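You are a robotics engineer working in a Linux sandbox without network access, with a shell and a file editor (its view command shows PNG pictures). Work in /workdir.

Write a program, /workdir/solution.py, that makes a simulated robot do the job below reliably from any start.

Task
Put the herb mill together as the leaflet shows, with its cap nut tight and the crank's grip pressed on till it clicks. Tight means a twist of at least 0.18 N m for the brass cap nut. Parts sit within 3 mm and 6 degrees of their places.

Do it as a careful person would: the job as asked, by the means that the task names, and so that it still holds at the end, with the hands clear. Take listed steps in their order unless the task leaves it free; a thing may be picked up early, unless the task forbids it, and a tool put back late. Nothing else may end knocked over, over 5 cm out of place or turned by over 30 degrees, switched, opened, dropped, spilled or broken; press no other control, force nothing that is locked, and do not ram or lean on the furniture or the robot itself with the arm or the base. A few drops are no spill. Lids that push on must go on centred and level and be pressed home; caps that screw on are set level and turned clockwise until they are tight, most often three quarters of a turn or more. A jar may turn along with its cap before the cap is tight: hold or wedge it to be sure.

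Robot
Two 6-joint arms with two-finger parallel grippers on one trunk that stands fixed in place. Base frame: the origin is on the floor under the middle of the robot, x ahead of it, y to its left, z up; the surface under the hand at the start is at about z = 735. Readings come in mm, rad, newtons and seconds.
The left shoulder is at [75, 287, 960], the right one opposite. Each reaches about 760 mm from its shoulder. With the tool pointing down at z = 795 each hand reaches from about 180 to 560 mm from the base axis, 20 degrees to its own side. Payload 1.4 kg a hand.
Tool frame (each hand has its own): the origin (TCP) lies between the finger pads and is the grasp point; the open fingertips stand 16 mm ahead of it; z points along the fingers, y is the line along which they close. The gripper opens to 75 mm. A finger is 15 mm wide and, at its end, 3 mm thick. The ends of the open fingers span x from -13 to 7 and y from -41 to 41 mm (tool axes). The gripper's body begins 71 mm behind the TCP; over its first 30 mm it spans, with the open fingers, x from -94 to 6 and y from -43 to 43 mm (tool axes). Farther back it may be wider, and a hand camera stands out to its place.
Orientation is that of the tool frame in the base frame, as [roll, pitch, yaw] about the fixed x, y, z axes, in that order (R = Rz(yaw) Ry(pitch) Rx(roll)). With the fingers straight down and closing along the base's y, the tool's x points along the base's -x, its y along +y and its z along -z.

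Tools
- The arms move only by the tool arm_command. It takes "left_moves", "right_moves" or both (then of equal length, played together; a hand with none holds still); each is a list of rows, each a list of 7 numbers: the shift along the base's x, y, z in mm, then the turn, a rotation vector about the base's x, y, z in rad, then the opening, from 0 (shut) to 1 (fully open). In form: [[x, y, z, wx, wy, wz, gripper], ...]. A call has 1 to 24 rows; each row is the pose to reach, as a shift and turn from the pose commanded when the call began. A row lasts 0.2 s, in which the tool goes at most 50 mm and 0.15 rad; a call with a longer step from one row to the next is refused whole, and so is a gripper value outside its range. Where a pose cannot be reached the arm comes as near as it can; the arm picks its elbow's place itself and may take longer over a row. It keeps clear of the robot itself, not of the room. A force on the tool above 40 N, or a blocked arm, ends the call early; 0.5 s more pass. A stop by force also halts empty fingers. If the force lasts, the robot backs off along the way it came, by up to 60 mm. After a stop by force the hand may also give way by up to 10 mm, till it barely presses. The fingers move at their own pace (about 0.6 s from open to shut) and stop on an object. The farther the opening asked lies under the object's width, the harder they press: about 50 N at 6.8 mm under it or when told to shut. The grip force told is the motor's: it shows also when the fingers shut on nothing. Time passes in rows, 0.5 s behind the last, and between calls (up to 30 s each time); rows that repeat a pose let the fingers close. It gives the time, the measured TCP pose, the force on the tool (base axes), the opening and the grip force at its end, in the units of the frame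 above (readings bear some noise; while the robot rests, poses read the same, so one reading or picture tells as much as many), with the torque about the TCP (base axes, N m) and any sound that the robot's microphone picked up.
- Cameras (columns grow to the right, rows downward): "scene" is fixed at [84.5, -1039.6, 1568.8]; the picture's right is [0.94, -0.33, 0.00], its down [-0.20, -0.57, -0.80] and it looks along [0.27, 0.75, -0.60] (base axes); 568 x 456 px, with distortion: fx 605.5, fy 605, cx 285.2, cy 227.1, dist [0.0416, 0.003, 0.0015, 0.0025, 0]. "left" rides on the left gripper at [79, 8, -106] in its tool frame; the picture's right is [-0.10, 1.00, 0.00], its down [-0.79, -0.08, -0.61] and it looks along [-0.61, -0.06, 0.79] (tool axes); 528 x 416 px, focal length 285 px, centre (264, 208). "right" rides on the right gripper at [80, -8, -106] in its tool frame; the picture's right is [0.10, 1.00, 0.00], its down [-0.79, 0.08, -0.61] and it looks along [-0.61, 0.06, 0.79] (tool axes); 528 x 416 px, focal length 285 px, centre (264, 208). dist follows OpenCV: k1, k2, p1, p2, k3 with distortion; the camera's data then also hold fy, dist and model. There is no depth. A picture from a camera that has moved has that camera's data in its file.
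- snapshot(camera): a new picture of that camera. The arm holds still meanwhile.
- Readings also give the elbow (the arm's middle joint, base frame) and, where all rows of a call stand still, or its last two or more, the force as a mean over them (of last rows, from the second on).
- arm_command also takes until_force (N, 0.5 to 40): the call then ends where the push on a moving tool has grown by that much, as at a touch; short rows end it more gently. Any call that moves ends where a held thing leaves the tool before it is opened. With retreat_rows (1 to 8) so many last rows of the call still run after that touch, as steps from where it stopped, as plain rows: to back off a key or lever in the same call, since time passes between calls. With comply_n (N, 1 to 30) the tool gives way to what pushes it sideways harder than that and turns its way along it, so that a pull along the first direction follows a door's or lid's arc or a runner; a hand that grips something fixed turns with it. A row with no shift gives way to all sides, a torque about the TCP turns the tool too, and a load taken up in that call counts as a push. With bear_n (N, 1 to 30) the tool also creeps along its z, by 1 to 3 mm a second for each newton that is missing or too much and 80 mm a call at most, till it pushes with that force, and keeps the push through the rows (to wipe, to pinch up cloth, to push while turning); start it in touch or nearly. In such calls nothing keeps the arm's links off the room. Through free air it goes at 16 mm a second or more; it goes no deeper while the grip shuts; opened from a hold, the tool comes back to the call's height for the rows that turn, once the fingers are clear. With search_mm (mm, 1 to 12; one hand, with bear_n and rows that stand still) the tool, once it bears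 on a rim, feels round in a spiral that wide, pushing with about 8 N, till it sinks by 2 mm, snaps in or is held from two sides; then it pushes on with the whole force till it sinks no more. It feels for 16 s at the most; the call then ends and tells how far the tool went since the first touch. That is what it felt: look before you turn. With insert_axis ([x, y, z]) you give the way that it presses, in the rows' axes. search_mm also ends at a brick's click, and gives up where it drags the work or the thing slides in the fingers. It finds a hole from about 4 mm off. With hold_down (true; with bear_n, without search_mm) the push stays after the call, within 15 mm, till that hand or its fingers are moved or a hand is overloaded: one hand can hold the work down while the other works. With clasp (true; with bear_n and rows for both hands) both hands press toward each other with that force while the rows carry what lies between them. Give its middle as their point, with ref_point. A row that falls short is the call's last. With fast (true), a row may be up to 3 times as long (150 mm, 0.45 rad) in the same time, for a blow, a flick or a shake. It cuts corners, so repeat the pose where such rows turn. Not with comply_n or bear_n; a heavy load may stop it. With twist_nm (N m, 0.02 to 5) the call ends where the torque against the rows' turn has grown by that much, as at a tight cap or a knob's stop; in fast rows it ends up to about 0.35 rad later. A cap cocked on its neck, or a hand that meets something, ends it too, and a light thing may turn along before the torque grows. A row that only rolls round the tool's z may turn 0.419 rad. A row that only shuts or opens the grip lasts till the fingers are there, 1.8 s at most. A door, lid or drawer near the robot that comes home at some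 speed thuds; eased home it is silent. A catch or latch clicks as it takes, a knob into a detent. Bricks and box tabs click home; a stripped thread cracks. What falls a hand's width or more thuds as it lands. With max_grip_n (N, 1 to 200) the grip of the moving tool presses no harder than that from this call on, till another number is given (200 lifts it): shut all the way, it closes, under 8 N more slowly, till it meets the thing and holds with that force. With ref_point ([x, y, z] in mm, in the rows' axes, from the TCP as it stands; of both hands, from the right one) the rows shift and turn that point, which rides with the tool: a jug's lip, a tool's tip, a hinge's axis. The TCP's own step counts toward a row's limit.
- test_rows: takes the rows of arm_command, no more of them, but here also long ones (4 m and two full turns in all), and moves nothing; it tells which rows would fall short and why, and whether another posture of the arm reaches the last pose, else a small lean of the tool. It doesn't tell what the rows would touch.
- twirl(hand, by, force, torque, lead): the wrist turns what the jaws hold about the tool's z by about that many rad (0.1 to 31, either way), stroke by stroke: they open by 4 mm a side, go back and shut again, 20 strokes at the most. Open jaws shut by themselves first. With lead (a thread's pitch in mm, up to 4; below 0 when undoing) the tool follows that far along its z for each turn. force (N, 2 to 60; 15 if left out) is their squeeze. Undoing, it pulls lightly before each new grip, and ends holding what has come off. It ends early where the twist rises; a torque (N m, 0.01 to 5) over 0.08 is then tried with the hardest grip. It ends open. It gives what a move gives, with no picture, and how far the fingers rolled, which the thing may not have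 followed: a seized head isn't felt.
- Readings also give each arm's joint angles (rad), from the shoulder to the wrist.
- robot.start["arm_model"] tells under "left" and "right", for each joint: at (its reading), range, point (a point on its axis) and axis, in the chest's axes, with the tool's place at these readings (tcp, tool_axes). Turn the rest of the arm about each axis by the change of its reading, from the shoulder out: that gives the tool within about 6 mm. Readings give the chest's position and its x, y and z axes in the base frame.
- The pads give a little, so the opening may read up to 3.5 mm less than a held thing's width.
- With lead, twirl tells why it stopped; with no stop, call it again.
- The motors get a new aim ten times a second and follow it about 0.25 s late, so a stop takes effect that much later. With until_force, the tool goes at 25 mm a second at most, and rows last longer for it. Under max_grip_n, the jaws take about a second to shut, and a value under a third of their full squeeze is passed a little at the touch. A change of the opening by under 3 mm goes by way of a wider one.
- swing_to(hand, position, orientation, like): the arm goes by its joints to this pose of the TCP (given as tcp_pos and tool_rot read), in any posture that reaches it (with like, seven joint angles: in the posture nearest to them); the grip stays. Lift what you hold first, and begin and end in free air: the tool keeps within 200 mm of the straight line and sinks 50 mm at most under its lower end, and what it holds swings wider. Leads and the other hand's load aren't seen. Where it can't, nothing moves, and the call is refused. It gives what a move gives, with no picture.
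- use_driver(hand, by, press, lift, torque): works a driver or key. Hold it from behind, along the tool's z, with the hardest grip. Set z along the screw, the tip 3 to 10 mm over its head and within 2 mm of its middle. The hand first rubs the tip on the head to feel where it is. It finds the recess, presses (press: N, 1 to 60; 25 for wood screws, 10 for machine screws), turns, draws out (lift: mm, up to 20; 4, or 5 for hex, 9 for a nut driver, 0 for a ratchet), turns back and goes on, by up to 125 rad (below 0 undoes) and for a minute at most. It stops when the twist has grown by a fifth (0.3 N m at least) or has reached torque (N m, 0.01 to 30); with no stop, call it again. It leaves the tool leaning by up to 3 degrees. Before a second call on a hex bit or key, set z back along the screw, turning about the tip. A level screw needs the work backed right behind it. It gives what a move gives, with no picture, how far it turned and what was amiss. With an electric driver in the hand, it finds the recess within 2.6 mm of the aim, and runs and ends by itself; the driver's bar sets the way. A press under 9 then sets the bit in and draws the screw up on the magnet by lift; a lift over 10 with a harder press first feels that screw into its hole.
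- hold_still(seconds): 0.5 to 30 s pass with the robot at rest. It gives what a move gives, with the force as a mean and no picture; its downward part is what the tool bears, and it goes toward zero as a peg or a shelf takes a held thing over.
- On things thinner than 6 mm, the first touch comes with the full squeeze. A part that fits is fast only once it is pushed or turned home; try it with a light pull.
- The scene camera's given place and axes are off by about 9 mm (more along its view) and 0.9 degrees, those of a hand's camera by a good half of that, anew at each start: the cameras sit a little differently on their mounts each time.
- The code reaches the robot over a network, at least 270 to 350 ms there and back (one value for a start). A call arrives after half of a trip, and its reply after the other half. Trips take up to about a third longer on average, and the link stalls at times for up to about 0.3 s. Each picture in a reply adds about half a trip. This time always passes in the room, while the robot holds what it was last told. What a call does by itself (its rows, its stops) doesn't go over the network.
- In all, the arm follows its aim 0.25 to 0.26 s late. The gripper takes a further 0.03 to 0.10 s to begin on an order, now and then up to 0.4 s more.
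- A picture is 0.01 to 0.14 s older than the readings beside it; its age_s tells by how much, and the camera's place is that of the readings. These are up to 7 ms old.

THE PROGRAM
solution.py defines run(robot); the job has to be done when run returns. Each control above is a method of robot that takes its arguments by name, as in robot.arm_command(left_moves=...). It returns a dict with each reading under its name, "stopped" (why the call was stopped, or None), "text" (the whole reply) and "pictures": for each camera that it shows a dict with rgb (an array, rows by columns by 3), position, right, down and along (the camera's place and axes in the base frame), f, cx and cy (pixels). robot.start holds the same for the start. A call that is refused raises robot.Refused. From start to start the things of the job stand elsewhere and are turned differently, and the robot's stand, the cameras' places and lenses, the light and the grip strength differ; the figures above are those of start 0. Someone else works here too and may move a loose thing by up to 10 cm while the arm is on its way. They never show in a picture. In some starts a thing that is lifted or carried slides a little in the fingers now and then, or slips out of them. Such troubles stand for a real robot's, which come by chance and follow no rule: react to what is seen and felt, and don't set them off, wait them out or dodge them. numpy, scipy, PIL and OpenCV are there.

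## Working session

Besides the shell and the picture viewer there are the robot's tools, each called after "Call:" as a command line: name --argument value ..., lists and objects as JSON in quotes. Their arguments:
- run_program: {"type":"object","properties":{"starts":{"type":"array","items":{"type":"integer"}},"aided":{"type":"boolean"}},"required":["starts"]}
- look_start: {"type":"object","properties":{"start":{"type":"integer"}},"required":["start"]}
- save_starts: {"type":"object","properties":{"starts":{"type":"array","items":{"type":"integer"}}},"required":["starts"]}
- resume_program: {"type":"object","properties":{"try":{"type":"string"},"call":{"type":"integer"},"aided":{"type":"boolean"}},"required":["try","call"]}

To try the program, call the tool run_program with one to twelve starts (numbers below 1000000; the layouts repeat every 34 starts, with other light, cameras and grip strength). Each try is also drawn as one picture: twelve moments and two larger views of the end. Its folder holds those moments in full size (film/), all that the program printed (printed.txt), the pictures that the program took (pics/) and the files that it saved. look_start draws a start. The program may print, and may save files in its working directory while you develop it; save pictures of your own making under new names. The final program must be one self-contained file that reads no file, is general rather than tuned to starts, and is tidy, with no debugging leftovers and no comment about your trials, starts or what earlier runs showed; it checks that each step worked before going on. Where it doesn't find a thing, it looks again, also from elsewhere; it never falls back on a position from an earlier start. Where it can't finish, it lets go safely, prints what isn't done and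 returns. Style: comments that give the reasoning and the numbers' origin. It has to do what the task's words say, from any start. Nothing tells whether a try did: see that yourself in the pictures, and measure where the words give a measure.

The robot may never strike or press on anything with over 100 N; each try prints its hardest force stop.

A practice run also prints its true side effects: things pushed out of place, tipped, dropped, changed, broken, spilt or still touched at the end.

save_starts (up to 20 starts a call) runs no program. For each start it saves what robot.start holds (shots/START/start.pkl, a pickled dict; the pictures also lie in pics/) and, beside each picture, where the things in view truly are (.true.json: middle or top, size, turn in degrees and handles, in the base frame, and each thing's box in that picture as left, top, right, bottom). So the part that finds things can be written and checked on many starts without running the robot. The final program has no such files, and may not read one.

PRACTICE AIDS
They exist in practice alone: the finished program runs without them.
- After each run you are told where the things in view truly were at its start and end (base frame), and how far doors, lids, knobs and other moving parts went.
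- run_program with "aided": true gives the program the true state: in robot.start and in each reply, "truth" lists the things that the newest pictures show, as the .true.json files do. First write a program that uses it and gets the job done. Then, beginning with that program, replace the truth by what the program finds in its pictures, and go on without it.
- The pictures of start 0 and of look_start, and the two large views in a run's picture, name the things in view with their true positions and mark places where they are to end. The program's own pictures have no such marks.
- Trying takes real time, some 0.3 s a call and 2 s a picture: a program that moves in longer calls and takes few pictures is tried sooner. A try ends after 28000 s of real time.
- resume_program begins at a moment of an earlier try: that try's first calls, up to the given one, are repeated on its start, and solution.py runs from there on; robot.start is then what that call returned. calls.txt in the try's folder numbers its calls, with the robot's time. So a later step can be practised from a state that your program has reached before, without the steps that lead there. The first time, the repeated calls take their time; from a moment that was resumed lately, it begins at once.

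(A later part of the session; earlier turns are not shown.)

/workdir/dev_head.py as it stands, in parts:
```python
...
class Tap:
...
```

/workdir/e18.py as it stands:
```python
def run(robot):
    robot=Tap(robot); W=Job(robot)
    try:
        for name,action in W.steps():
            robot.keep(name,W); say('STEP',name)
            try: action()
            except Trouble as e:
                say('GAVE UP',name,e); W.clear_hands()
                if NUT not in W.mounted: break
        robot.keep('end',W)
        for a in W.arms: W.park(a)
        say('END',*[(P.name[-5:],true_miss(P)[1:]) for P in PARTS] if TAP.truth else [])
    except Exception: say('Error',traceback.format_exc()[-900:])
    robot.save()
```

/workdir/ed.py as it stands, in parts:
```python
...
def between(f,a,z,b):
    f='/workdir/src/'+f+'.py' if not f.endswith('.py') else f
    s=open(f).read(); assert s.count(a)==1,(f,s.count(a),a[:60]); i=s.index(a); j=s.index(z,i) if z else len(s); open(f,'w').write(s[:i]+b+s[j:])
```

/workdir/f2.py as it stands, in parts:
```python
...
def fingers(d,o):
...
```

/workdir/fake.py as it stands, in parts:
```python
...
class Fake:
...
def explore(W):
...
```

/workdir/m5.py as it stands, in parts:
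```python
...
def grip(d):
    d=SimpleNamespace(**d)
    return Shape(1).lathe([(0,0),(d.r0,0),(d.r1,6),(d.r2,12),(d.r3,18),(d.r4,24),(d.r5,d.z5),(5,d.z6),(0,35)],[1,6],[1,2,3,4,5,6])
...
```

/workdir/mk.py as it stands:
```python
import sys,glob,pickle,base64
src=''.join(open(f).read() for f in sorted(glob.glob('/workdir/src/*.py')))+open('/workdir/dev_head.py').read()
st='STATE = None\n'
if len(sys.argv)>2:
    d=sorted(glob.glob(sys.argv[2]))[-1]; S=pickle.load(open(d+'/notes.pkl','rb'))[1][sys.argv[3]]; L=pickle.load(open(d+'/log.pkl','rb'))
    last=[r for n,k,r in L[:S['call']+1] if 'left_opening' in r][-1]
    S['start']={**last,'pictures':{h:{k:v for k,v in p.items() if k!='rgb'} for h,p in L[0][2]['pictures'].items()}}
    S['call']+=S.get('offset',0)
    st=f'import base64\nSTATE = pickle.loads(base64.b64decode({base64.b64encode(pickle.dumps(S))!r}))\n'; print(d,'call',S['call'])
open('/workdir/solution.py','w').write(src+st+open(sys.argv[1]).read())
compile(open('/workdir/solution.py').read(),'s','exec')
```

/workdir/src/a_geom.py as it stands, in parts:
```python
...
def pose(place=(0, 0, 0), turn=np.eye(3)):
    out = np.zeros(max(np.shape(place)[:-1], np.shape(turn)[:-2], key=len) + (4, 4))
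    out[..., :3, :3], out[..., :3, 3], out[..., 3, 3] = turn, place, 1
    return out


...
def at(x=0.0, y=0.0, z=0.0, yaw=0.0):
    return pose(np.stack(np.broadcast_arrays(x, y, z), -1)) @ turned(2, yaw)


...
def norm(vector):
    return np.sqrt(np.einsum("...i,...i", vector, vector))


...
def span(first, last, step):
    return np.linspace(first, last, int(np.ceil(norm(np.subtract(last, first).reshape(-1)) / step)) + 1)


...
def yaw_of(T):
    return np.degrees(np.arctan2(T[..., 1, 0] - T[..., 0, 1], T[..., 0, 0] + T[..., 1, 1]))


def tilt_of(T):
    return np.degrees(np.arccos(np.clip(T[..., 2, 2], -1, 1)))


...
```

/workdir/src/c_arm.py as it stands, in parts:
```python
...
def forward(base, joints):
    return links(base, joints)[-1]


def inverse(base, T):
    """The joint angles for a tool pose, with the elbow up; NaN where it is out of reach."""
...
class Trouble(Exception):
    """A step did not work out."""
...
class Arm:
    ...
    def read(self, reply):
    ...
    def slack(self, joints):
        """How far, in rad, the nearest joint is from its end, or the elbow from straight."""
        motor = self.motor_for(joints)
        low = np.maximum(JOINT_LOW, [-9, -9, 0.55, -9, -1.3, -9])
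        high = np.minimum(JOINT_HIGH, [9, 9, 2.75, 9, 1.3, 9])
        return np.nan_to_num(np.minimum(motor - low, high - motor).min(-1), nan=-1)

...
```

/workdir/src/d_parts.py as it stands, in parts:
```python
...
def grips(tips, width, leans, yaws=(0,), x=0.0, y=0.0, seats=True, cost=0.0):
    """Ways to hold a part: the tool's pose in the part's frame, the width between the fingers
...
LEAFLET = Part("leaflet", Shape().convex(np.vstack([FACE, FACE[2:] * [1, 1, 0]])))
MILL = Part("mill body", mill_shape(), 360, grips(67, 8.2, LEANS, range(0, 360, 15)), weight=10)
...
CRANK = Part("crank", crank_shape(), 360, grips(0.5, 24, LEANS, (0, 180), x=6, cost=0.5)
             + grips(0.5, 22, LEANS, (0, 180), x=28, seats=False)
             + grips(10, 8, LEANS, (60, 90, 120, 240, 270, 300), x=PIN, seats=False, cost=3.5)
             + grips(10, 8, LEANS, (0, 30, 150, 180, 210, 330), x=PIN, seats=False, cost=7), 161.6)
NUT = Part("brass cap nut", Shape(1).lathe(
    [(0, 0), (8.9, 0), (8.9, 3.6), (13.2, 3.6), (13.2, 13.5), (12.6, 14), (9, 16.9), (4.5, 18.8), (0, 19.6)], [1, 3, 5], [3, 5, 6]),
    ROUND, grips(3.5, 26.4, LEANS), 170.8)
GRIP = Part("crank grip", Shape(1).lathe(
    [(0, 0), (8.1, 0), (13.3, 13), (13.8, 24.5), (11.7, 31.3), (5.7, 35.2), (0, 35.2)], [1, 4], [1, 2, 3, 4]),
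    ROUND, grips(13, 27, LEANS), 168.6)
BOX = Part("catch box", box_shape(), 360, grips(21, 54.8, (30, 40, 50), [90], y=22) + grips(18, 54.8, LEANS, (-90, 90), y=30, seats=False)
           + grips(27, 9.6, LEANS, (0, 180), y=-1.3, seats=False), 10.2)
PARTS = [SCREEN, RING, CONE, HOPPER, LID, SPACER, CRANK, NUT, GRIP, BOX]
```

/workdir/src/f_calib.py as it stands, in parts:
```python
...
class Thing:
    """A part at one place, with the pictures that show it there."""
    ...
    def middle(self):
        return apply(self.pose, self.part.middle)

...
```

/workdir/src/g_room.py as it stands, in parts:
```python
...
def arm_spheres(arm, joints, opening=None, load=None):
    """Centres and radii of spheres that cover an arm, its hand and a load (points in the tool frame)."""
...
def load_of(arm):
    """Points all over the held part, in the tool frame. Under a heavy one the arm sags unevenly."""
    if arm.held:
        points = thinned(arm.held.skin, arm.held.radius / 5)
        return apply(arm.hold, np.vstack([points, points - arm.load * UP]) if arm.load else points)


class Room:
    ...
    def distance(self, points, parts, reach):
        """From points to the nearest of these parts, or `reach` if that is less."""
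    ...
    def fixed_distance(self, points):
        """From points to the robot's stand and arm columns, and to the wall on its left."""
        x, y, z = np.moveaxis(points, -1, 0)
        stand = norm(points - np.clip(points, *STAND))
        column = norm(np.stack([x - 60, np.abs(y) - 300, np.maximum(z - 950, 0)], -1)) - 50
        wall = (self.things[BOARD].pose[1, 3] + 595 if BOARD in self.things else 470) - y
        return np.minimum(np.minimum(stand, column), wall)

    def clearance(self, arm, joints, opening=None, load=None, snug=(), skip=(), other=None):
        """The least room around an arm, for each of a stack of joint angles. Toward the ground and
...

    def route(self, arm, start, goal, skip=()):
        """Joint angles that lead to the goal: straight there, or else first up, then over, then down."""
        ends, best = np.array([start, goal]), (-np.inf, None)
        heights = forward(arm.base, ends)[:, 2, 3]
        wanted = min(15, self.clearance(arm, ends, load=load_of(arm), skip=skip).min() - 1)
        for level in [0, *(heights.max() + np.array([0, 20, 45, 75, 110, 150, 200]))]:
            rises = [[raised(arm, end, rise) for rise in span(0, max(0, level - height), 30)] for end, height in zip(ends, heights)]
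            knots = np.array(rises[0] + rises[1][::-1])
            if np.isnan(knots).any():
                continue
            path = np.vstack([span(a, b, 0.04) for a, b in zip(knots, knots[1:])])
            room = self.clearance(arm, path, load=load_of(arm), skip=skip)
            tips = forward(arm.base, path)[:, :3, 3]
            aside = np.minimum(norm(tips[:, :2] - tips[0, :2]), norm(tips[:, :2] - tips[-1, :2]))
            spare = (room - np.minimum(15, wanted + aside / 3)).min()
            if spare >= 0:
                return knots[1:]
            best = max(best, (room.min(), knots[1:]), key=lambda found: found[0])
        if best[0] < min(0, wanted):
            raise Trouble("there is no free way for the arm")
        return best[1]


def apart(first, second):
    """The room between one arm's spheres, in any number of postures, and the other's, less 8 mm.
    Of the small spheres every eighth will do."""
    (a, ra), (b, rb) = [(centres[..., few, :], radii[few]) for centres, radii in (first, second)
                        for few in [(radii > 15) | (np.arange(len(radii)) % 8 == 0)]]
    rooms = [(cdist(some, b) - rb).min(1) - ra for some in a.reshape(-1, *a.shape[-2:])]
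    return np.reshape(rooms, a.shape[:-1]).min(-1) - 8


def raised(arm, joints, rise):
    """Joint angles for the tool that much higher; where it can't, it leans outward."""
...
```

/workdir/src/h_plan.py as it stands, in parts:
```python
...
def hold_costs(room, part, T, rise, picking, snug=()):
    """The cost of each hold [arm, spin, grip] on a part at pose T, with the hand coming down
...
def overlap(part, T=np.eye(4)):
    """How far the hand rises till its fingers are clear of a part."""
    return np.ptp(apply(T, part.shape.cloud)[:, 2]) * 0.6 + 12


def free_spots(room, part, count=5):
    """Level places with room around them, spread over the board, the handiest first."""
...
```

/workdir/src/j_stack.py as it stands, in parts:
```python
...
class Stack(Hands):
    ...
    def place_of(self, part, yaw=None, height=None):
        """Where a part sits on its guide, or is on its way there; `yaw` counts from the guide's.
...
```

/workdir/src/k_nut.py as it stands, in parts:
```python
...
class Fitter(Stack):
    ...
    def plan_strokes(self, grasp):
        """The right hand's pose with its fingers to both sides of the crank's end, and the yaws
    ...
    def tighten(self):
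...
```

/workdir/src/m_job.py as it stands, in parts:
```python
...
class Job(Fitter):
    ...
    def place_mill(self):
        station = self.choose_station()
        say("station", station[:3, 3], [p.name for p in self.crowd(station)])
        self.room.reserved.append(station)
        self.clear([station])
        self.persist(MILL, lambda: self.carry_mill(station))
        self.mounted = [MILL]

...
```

```bash
cd /workdir; export OPENBLAS_NUM_THREADS=1; nproc; python3 mk.py e18.py; (Q=1 python3 fake.py 18 0 4 > /tmp/f1.txt 2>&1 &) ; Q=1 python3 fake.py 10 14 15 > /tmp/f2.txt 2>&1; sleep 15; cat /tmp/f1.txt /tmp/f2.txt
```

```text
2
## 10 calls 695 robot s 1149 cpu 36

## 14 calls 703 robot s 1154 cpu 49
[619 32/68] TROUBLE no hand can take the catch box from where it lies to where it belongs
[633 35/72] TROUBLE no hand can take the catch box from where it lies to where it belongs
[646 39/75] TROUBLE no hand can take the catch box from where it lies to where it belongs
[659 42/79] TROUBLE no hand can take the catch box from where it lies to where it belongs
[672 46/82] TROUBLE no hand can take the catch box from where it lies to where it belongs
[685 48/85] TROUBLE no hand can take the catch box from where it lies to where it belongs
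[688 48/85] GAVE UP putting the catch box in place no hand can take the catch box from where it lies to where it belongs
## 15 calls 710 robot s 1177 cpu 25
```

```bash
cd /workdir; cat /tmp/f1.txt; ps aux | grep fake | head -3
```

```text
## 18 calls 476 robot s 762 cpu 55
[332 40/40] TROUBLE there is no free way for the arm
[338 41/41] TROUBLE there is no free way for the arm
[344 42/42] TROUBLE there is no free way for the arm
[350 43/43] TROUBLE there is no free way for the arm
[356 44/44] TROUBLE there is no free way for the arm
[362 45/45] TROUBLE there is no free way for the arm
[365 45/45] GAVE UP tightening the cap nut there is no free way for the arm
## 0 calls 365 robot s 588 cpu 89
[240 26/81] TROUBLE no hand can take the crank from where it lies to where it belongs
[262 39/93] TROUBLE no hand can take the crank from where it lies to where it belongs
[286 51/105] TROUBLE no hand can take the crank from where it lies to where it belongs
[309 63/117] TROUBLE no hand can take the crank from where it lies to where it belongs
[334 75/129] TROUBLE no hand can take the crank from where it lies to where it belongs
[357 90/144] TROUBLE no hand can take the crank from where it lies to where it belongs
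[360 90/144] GAVE UP putting the crank in place no hand can take the crank from where it lies to where it belongs
## 4 calls 612 robot s 982 cpu 53
[342 20/164] TROUBLE there is no free way for the arm
[348 21/165] TROUBLE there is no free way for the arm
[354 22/166] TROUBLE there is no free way for the arm
[360 24/167] TROUBLE there is no free way for the arm
[366 25/168] TROUBLE there is no free way for the arm
[372 26/169] TROUBLE there is no free way for the arm
[375 26/169] GAVE UP tightening the cap nut there is no free way for the arm
[429 28/172] TROUBLE there is no free way for the arm
[461 32/176] TROUBLE there is no free way for the arm
[493 37/181] TROUBLE there is no free way for the arm
[525 41/185] TROUBLE there is no free way for the arm
[557 45/189] TROUBLE there is no free way for the arm
[589 50/193] TROUBLE there is no free way for the arm
[597 52/196] GAVE UP putting the catch box in place there is no free way for the arm
agent     3946  0.0  0.0   4320  2704 ?        S    16:09   0:00 grep fake
```

```bash
cd /workdir; export OPENBLAS_NUM_THREADS=1; ls shots | tr '\n' ' '; cat > fk2.py <<'E'
# sets a fake job up at a given step, with the earlier parts teleported into the mill
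exec(open('/workdir/fake.py').read().split("if __name__")[0])
os.chdir('/tmp/fk')
def setup(st,upto,mill=True):
    r=Tap(Fake(st)); W=Job(r); W.explore()
    if mill: W.place_mill()
    for P in PARTS:
        if P is upto: break
        W.things[P]=Thing(P,W.place_of(P,0)); W.mounted.append(P); W.things[P].pose=W.place_of(P,0)
    return W
E
cat > d1.py <<'E'
exec(open('/workdir/fk2.py').read())
for st in (18,4):
    W=setup(st,GRIP); print(W.things[MILL].pose[:3,3],yaw_of(W.things[MILL].pose), W.things[LEAFLET].pose[:3,3])
    try: W.tighten()
    except Trouble: print(traceback.format_exc()[-1300:])
    w,h=W.arms
    grasp = next(grip.tool for grip in NUT.grips if grip.lean == 0)
    cage,f,l=W.plan_strokes(grasp); print(f,l,cage[:3,3],cage[:3,2])
    J=inverse(h.base,cage@at(z=-45)); print(W.room.clearance(h,J),W.room.clearance(h,h.joints), J,h.joints)
    print(apart(arm_spheres(h,J),arm_spheres(w,w.joints)))
E
python3 d1.py
```

```text
0 1 10 11 12 13 14 15 16 17 18 19 2 20 21 22 23 24 25 26 27 28 29 3 30 31 32 33 34 35 36 37 38 39 4 5 6 7 8 9 [430.  200.1 744. ] -149.99005111048547 [ 727.5 -103.2  735. ]
Traceback (most recent call last):
  File "solution.py", line 1503, in go
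  File "solution.py", line 1119, in route
Trouble: there is no free way for the arm

During handling of the above exception, another exception occurred:

Traceback (most recent call last):
  File "/workdir/d1.py", line 4, in <module>
    try: W.tighten()
         ~~~~~~~~~^^
  File "solution.py", line 2201, in tighten
  File "solution.py", line 1506, in go
  File "solution.py", line 1119, in route
Trouble: there is no free way for the arm

200 60 [377.4 169.7 903.6] [ 0.9  0.5 -0.1]
26.0 26.0 [ 1.2  0.6  2.1 -1.1  0.7  0.1] [-0.  -0.3  2.   1.5  0.  -0. ]
65.72505722819905
[389.9 119.8 744. ] -150.03345439666302 [821. -34. 735.]
Traceback (most recent call last):
  File "solution.py", line 1503, in go
  File "solution.py", line 1119, in route
Trouble: there is no free way for the arm

During handling of the above exception, another exception occurred:

Traceback (most recent call last):
  File "/workdir/d1.py", line 4, in <module>
    try: W.tighten()
         ~~~~~~~~~^^
  File "solution.py", line 2201, in tighten
  File "solution.py", line 1506, in go
  File "solution.py", line 1119, in route
Trouble: there is no free way for the arm

200 60 [337.2  89.5 903.6] [ 0.9  0.5 -0.1]
1.2522708240865654 26.0 [ 1.2  0.4  2.5 -1.3  0.7  0.1] [-0.  -0.3  2.   1.5  0.  -0. ]
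65.65019772704579
```

```bash
cd /workdir; export OPENBLAS_NUM_THREADS=1; cat > d1.py <<'E'
exec(open('/workdir/fk2.py').read())
np.set_printoptions(precision=2)
for st in (18,4):
    W=setup(st,GRIP); print(W.things[MILL].pose[:3,3],yaw_of(W.things[MILL].pose), W.things[LEAFLET].pose[:3,3])
    try: W.tighten()
    except Trouble: pass
    w,arm=W.arms
    grasp = next(grip.tool for grip in NUT.grips if grip.lean == 0)
    cage,f,l=W.plan_strokes(grasp); print(f,l,cage[:3,3],cage[:3,2])
    J=inverse(arm.base,cage@at(z=-45)); ends=np.array([arm.joints,J]); heights = forward(arm.base, ends)[:, 2, 3]
    for level in [0, *(heights.max() + np.array([0, 20, 45, 75, 110, 150, 200]))]:
        rises = [[raised(arm, end, rise) for rise in span(0, max(0, level - height), 30)] for end, height in zip(ends, heights)]
        knots = np.array(rises[0] + rises[1][::-1])
        if np.isnan(knots).any(): print(level,'nan'); continue
        path = np.vstack([span(a, b, 0.04) for a, b in zip(knots, knots[1:])])
        room=W.room.clearance(arm,path); k=room.argmin(); c,r=arm_spheres(arm,path[k])
        print(level,room.min(),k,len(path),forward(arm.base,path[k])[:3,3],'apart',apart((c,r),arm_spheres(w,w.joints)),'fixed',(W.room.fixed_distance(c)-r).min(),[(p.name,(W.room.distance(c,[p],80)-r).min()) for p in W.things if (W.room.distance(c,[p],80)-r).min()<5])
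E
python3 d1.py
```

```text
[430.03 200.09 744.01] -149.99005111048547 [ 727.51 -103.16  735.  ]
200 60 [377.38 169.67 903.61] [ 0.86  0.5  -0.09]
0 -4.599999952316284 72 78 [367.75 122.9  907.51] apart 51.31785411918855 fixed 49.345768195948835 [('crank', np.float64(-2.599999952316284))]
999.9997190430587 -10.450113577482185 56 85 [401.84  60.84 984.06] apart -10.450113577482185 fixed 45.25607654947237 []
1019.9997190430587 -8.827871001240386 62 92 [ 389.44   83.11 1010.65] apart -8.827871001240386 fixed 45.043592925209026 []
1044.9997190430586 -24.029198518228583 65 99 [ 384.54   87.01 1044.53] apart -24.029198518228583 fixed 44.249105221191144 []
1074.9997190430586 -36.47590743422852 70 108 [ 379.13   92.67 1078.7 ] apart -36.47590743422852 fixed 43.70262027327033 []
1109.9997190430586 -24.309332899271332 86 115 [ 338.66  147.52 1073.78] apart -24.309332899271332 fixed 45.19882097937008 []
1149.9997190430586 -24.269134417256033 94 126 [ 338.65  147.49 1075.86] apart -24.269134417256033 fixed 45.15977164947469 []
1199.9997190430586 -24.32744886312884 110 139 [ 338.67  147.53 1075.63] apart -24.32744886312884 fixed 45.16617721011684 []
[389.91 119.84 744.01] -150.03345439666302 [821. -34. 735.]
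200 60 [337.23  89.45 903.61] [ 0.86  0.5  -0.09]
0 -5.436915846816532 73 82 [337.14  42.03 900.16] apart 46.620691074921595 fixed 34.35735419008458 [('crank', np.float64(-3.4369158468165324))]
999.9997190430589 -18.03468657913381 53 90 [368.26 -20.56 971.16] apart -18.03468657913381 fixed 40.616553799828864 []
1019.9997190430589 -21.539491059188126 57 97 [365.34 -16.23 996.8 ] apart -21.539491059188126 fixed 39.68995043387693 []
1044.999719043059 -25.53780222027164 63 103 [ 347.89   10.32 1037.12] apart -25.53780222027164 fixed 38.796176089186616 []
1074.999719043059 -34.08137212705981 67 111 [ 343.62   12.85 1072.58] apart -34.08137212705981 fixed 37.86057339700719 []
1109.999719043059 -24.475986101402356 85 119 [ 298.51   67.4  1073.76] apart -24.475986101402356 fixed 39.32156079073724 []
1149.999719043059 -24.41787499725183 95 131 [ 298.5    67.35 1075.84] apart -24.41787499725183 fixed 39.262549335088266 []
1199.999719043059 -24.274182196224444 109 144 [ 298.5    67.36 1077.09] apart -24.274182196224444 fixed 39.23141470512553 []
```

```bash
cd /workdir; export OPENBLAS_NUM_THREADS=1; python3 - <<'E'
from ed import *
between('src/g_room.py','    def route(self','def apart(', '''    def route(self, arm, start, goal, skip=()):
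        """Joint angles that lead to the goal: straight there, or else first up, then over, then down.
        If that won't do either, the hand also leaves and arrives along its fingers."""
        ends, best = np.array([start, goal]), (-np.inf, None)
        top = forward(arm.base, ends)[:, 2, 3].max()
        wanted = min(15, self.clearance(arm, ends, load=load_of(arm), skip=skip).min() - 1)
        for backs, level in itertools.product(((0, 0), (0, 50), (50, 50)), [0, *(top + np.array([0, 20, 45, 75, 110, 150, 200]))]):
            tracks = []
            for end, back in zip(ends, backs):
                track = [end, *inverse(arm.base, forward(arm.base, end) @ at(z=-span(0, back, 25)[1:]))]
                track = [end] + [joints for joints in track[1:] if arm.slack(joints) > 0.02]
                rises = span(0, max(0, level - forward(arm.base, track[-1])[2, 3]), 30)[1:]
                tracks.append(track + [raised(arm, track[-1], rise) for rise in rises])
            knots = np.array(tracks[0] + tracks[1][::-1])
            if np.isnan(knots).any():
                continue
            path = np.vstack([span(a, b, 0.04) for a, b in zip(knots, knots[1:])])
            room = self.clearance(arm, path, load=load_of(arm), skip=skip)
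            tips = forward(arm.base, path)[:, :3, 3]
            aside = np.minimum(norm(tips[:, :2] - tips[0, :2]), norm(tips[:, :2] - tips[-1, :2]))
            if (room - np.minimum(15, wanted + aside / 3)).min() >= 0:
                return knots[1:]
            best = max(best, (room.min(), knots[1:]), key=lambda found: found[0])
        if best[0] < min(0, wanted):
            raise Trouble("there is no free way for the arm")
        return best[1]


''')
E
grep -n "def apart" -B3 -A2 src/g_room.py; cat ed.py; python3 mk.py e18.py
cat > d1.py <<'E'
exec(open('/workdir/fk2.py').read())
np.set_printoptions(precision=2)
for st in (18,4):
    W=setup(st,GRIP); print(W.things[MILL].pose[:3,3],yaw_of(W.things[MILL].pose), W.things[LEAFLET].pose[:3,3])
    try: W.tighten(); print('ok')
    except Trouble as e: print(e)
for st,P in ((0,CRANK),(8,CRANK),(14,BOX)):
    W=setup(st,P); T=W.things[P].pose; print(st,T[:3,3],yaw_of(T),tilt_of(T),W.things[MILL].pose[:3,3],yaw_of(W.things[MILL].pose))
    print({p.name:t.middle.round() for p,t in W.things.items() if p not in W.mounted})
    c=hold_costs(W.room,P,T,overlap(P,T),True,W.mounted); print(np.isfinite(c).sum((1,2)), [(s,k,P.grips[k].lean,P.grips[k].width,round(c[s,0,k],1)) for s,_,k in zip(*np.nonzero(np.isfinite(c)))])
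    print(free_spots(W.room,P))
E
python3 d1.py
```

```text
133-        return best[1]
134-
135-
136:def apart(first, second):
137-    """The room between one arm's spheres, in any number of postures, and the other's, less 8 mm.
138-    Of the small spheres every eighth will do."""
def sub(f,a,b):
    f='/workdir/src/'+f+'.py' if not f.endswith('.py') else f
    s=open(f).read(); assert s.count(a)==1,(f,s.count(a),a[:60]); open(f,'w').write(s.replace(a,b))
def between(f,a,z,b):
    f='/workdir/src/'+f+'.py' if not f.endswith('.py') else f
    s=open(f).read(); assert s.count(a)==1,(f,s.count(a),a[:60]); i=s.index(a); j=s.index(z,i) if z else len(s); open(f,'w').write(s[:i]+b+s[j:])
[430.03 200.09 744.01] -149.9900511104854 [ 727.51 -103.16  735.  ]
there is no free way for the arm
[389.91 119.84 744.01] -150.03345439666296 [821. -34. 735.]
there is no free way for the arm
0 [ 215.62 -102.05  743.25] 105.14431736888167 17.862938109510708 [400.08 149.94 744.  ] -120.0104031152756
{'work board': array([368., -54., 746.]), 'leaflet': array([728., -54., 868.]), 'crank': array([203., -70., 753.]), 'brass cap nut': array([ 232., -379.,  754.]), 'crank grip': array([ 203., -295.,  753.]), 'catch box': array([ 418., -307.,  763.])}
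[0 0] []
[array([332.58, -64.  , 744.  ]), array([ 318.41, -164.  ,  744.  ]), array([431.76, -84.  , 744.  ]), array([275.9,  36. , 744. ]), array([ 431.76, -184.  ,  744.  ])]
8 [ 183.42 -301.81  744.  ] -89.0 0.0 [389.94 149.85 744.02] -120.01398262794073
{'work board': array([311.,  16., 746.]), 'leaflet': array([671.,  16., 868.]), 'crank': array([ 184., -335.,  757.]), 'brass cap nut': array([ 394., -360.,  754.]), 'crank grip': array([ 473., -251.,  753.]), 'catch box': array([ 232., -102.,  763.])}
[0 7] [(np.int64(1), np.int64(36), -30, 8, np.float64(6.7)), (np.int64(1), np.int64(37), -20, 8, np.float64(10.0)), (np.int64(1), np.int64(45), -30, 8, np.float64(5.0)), (np.int64(1), np.int64(46), -20, 8, np.float64(8.5)), (np.int64(1), np.int64(47), -10, 8, np.float64(12.1)), (np.int64(1), np.int64(54), -30, 8, np.float64(6.8)), (np.int64(1), np.int64(55), -20, 8, np.float64(11.0))]
[array([374.76, -54.  , 744.  ]), array([ 346.42, -194.  ,  744.  ]), array([247.24,  26.  , 744.  ]), array([ 332.25, -294.  ,  744.  ]), array([388.93, 346.  , 744.  ])]
14 [626.05 -83.52 740.94] 177.9817934012698 10.891832580262127 [400.03 140.03 744.02] -135.00339025919067
{'work board': array([461.,  16., 746.]), 'leaflet': array([821.,  16., 868.]), 'catch box': array([ 629., -112.,  760.])}
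[0 0] []
[array([384.29, -94.  , 744.  ]), array([495.87, -74.  , 744.  ]), array([ 509.82, -174.  ,  744.  ]), array([ 523.76, -274.  ,  744.  ]), array([537.71, 286.  , 744.  ])]
```

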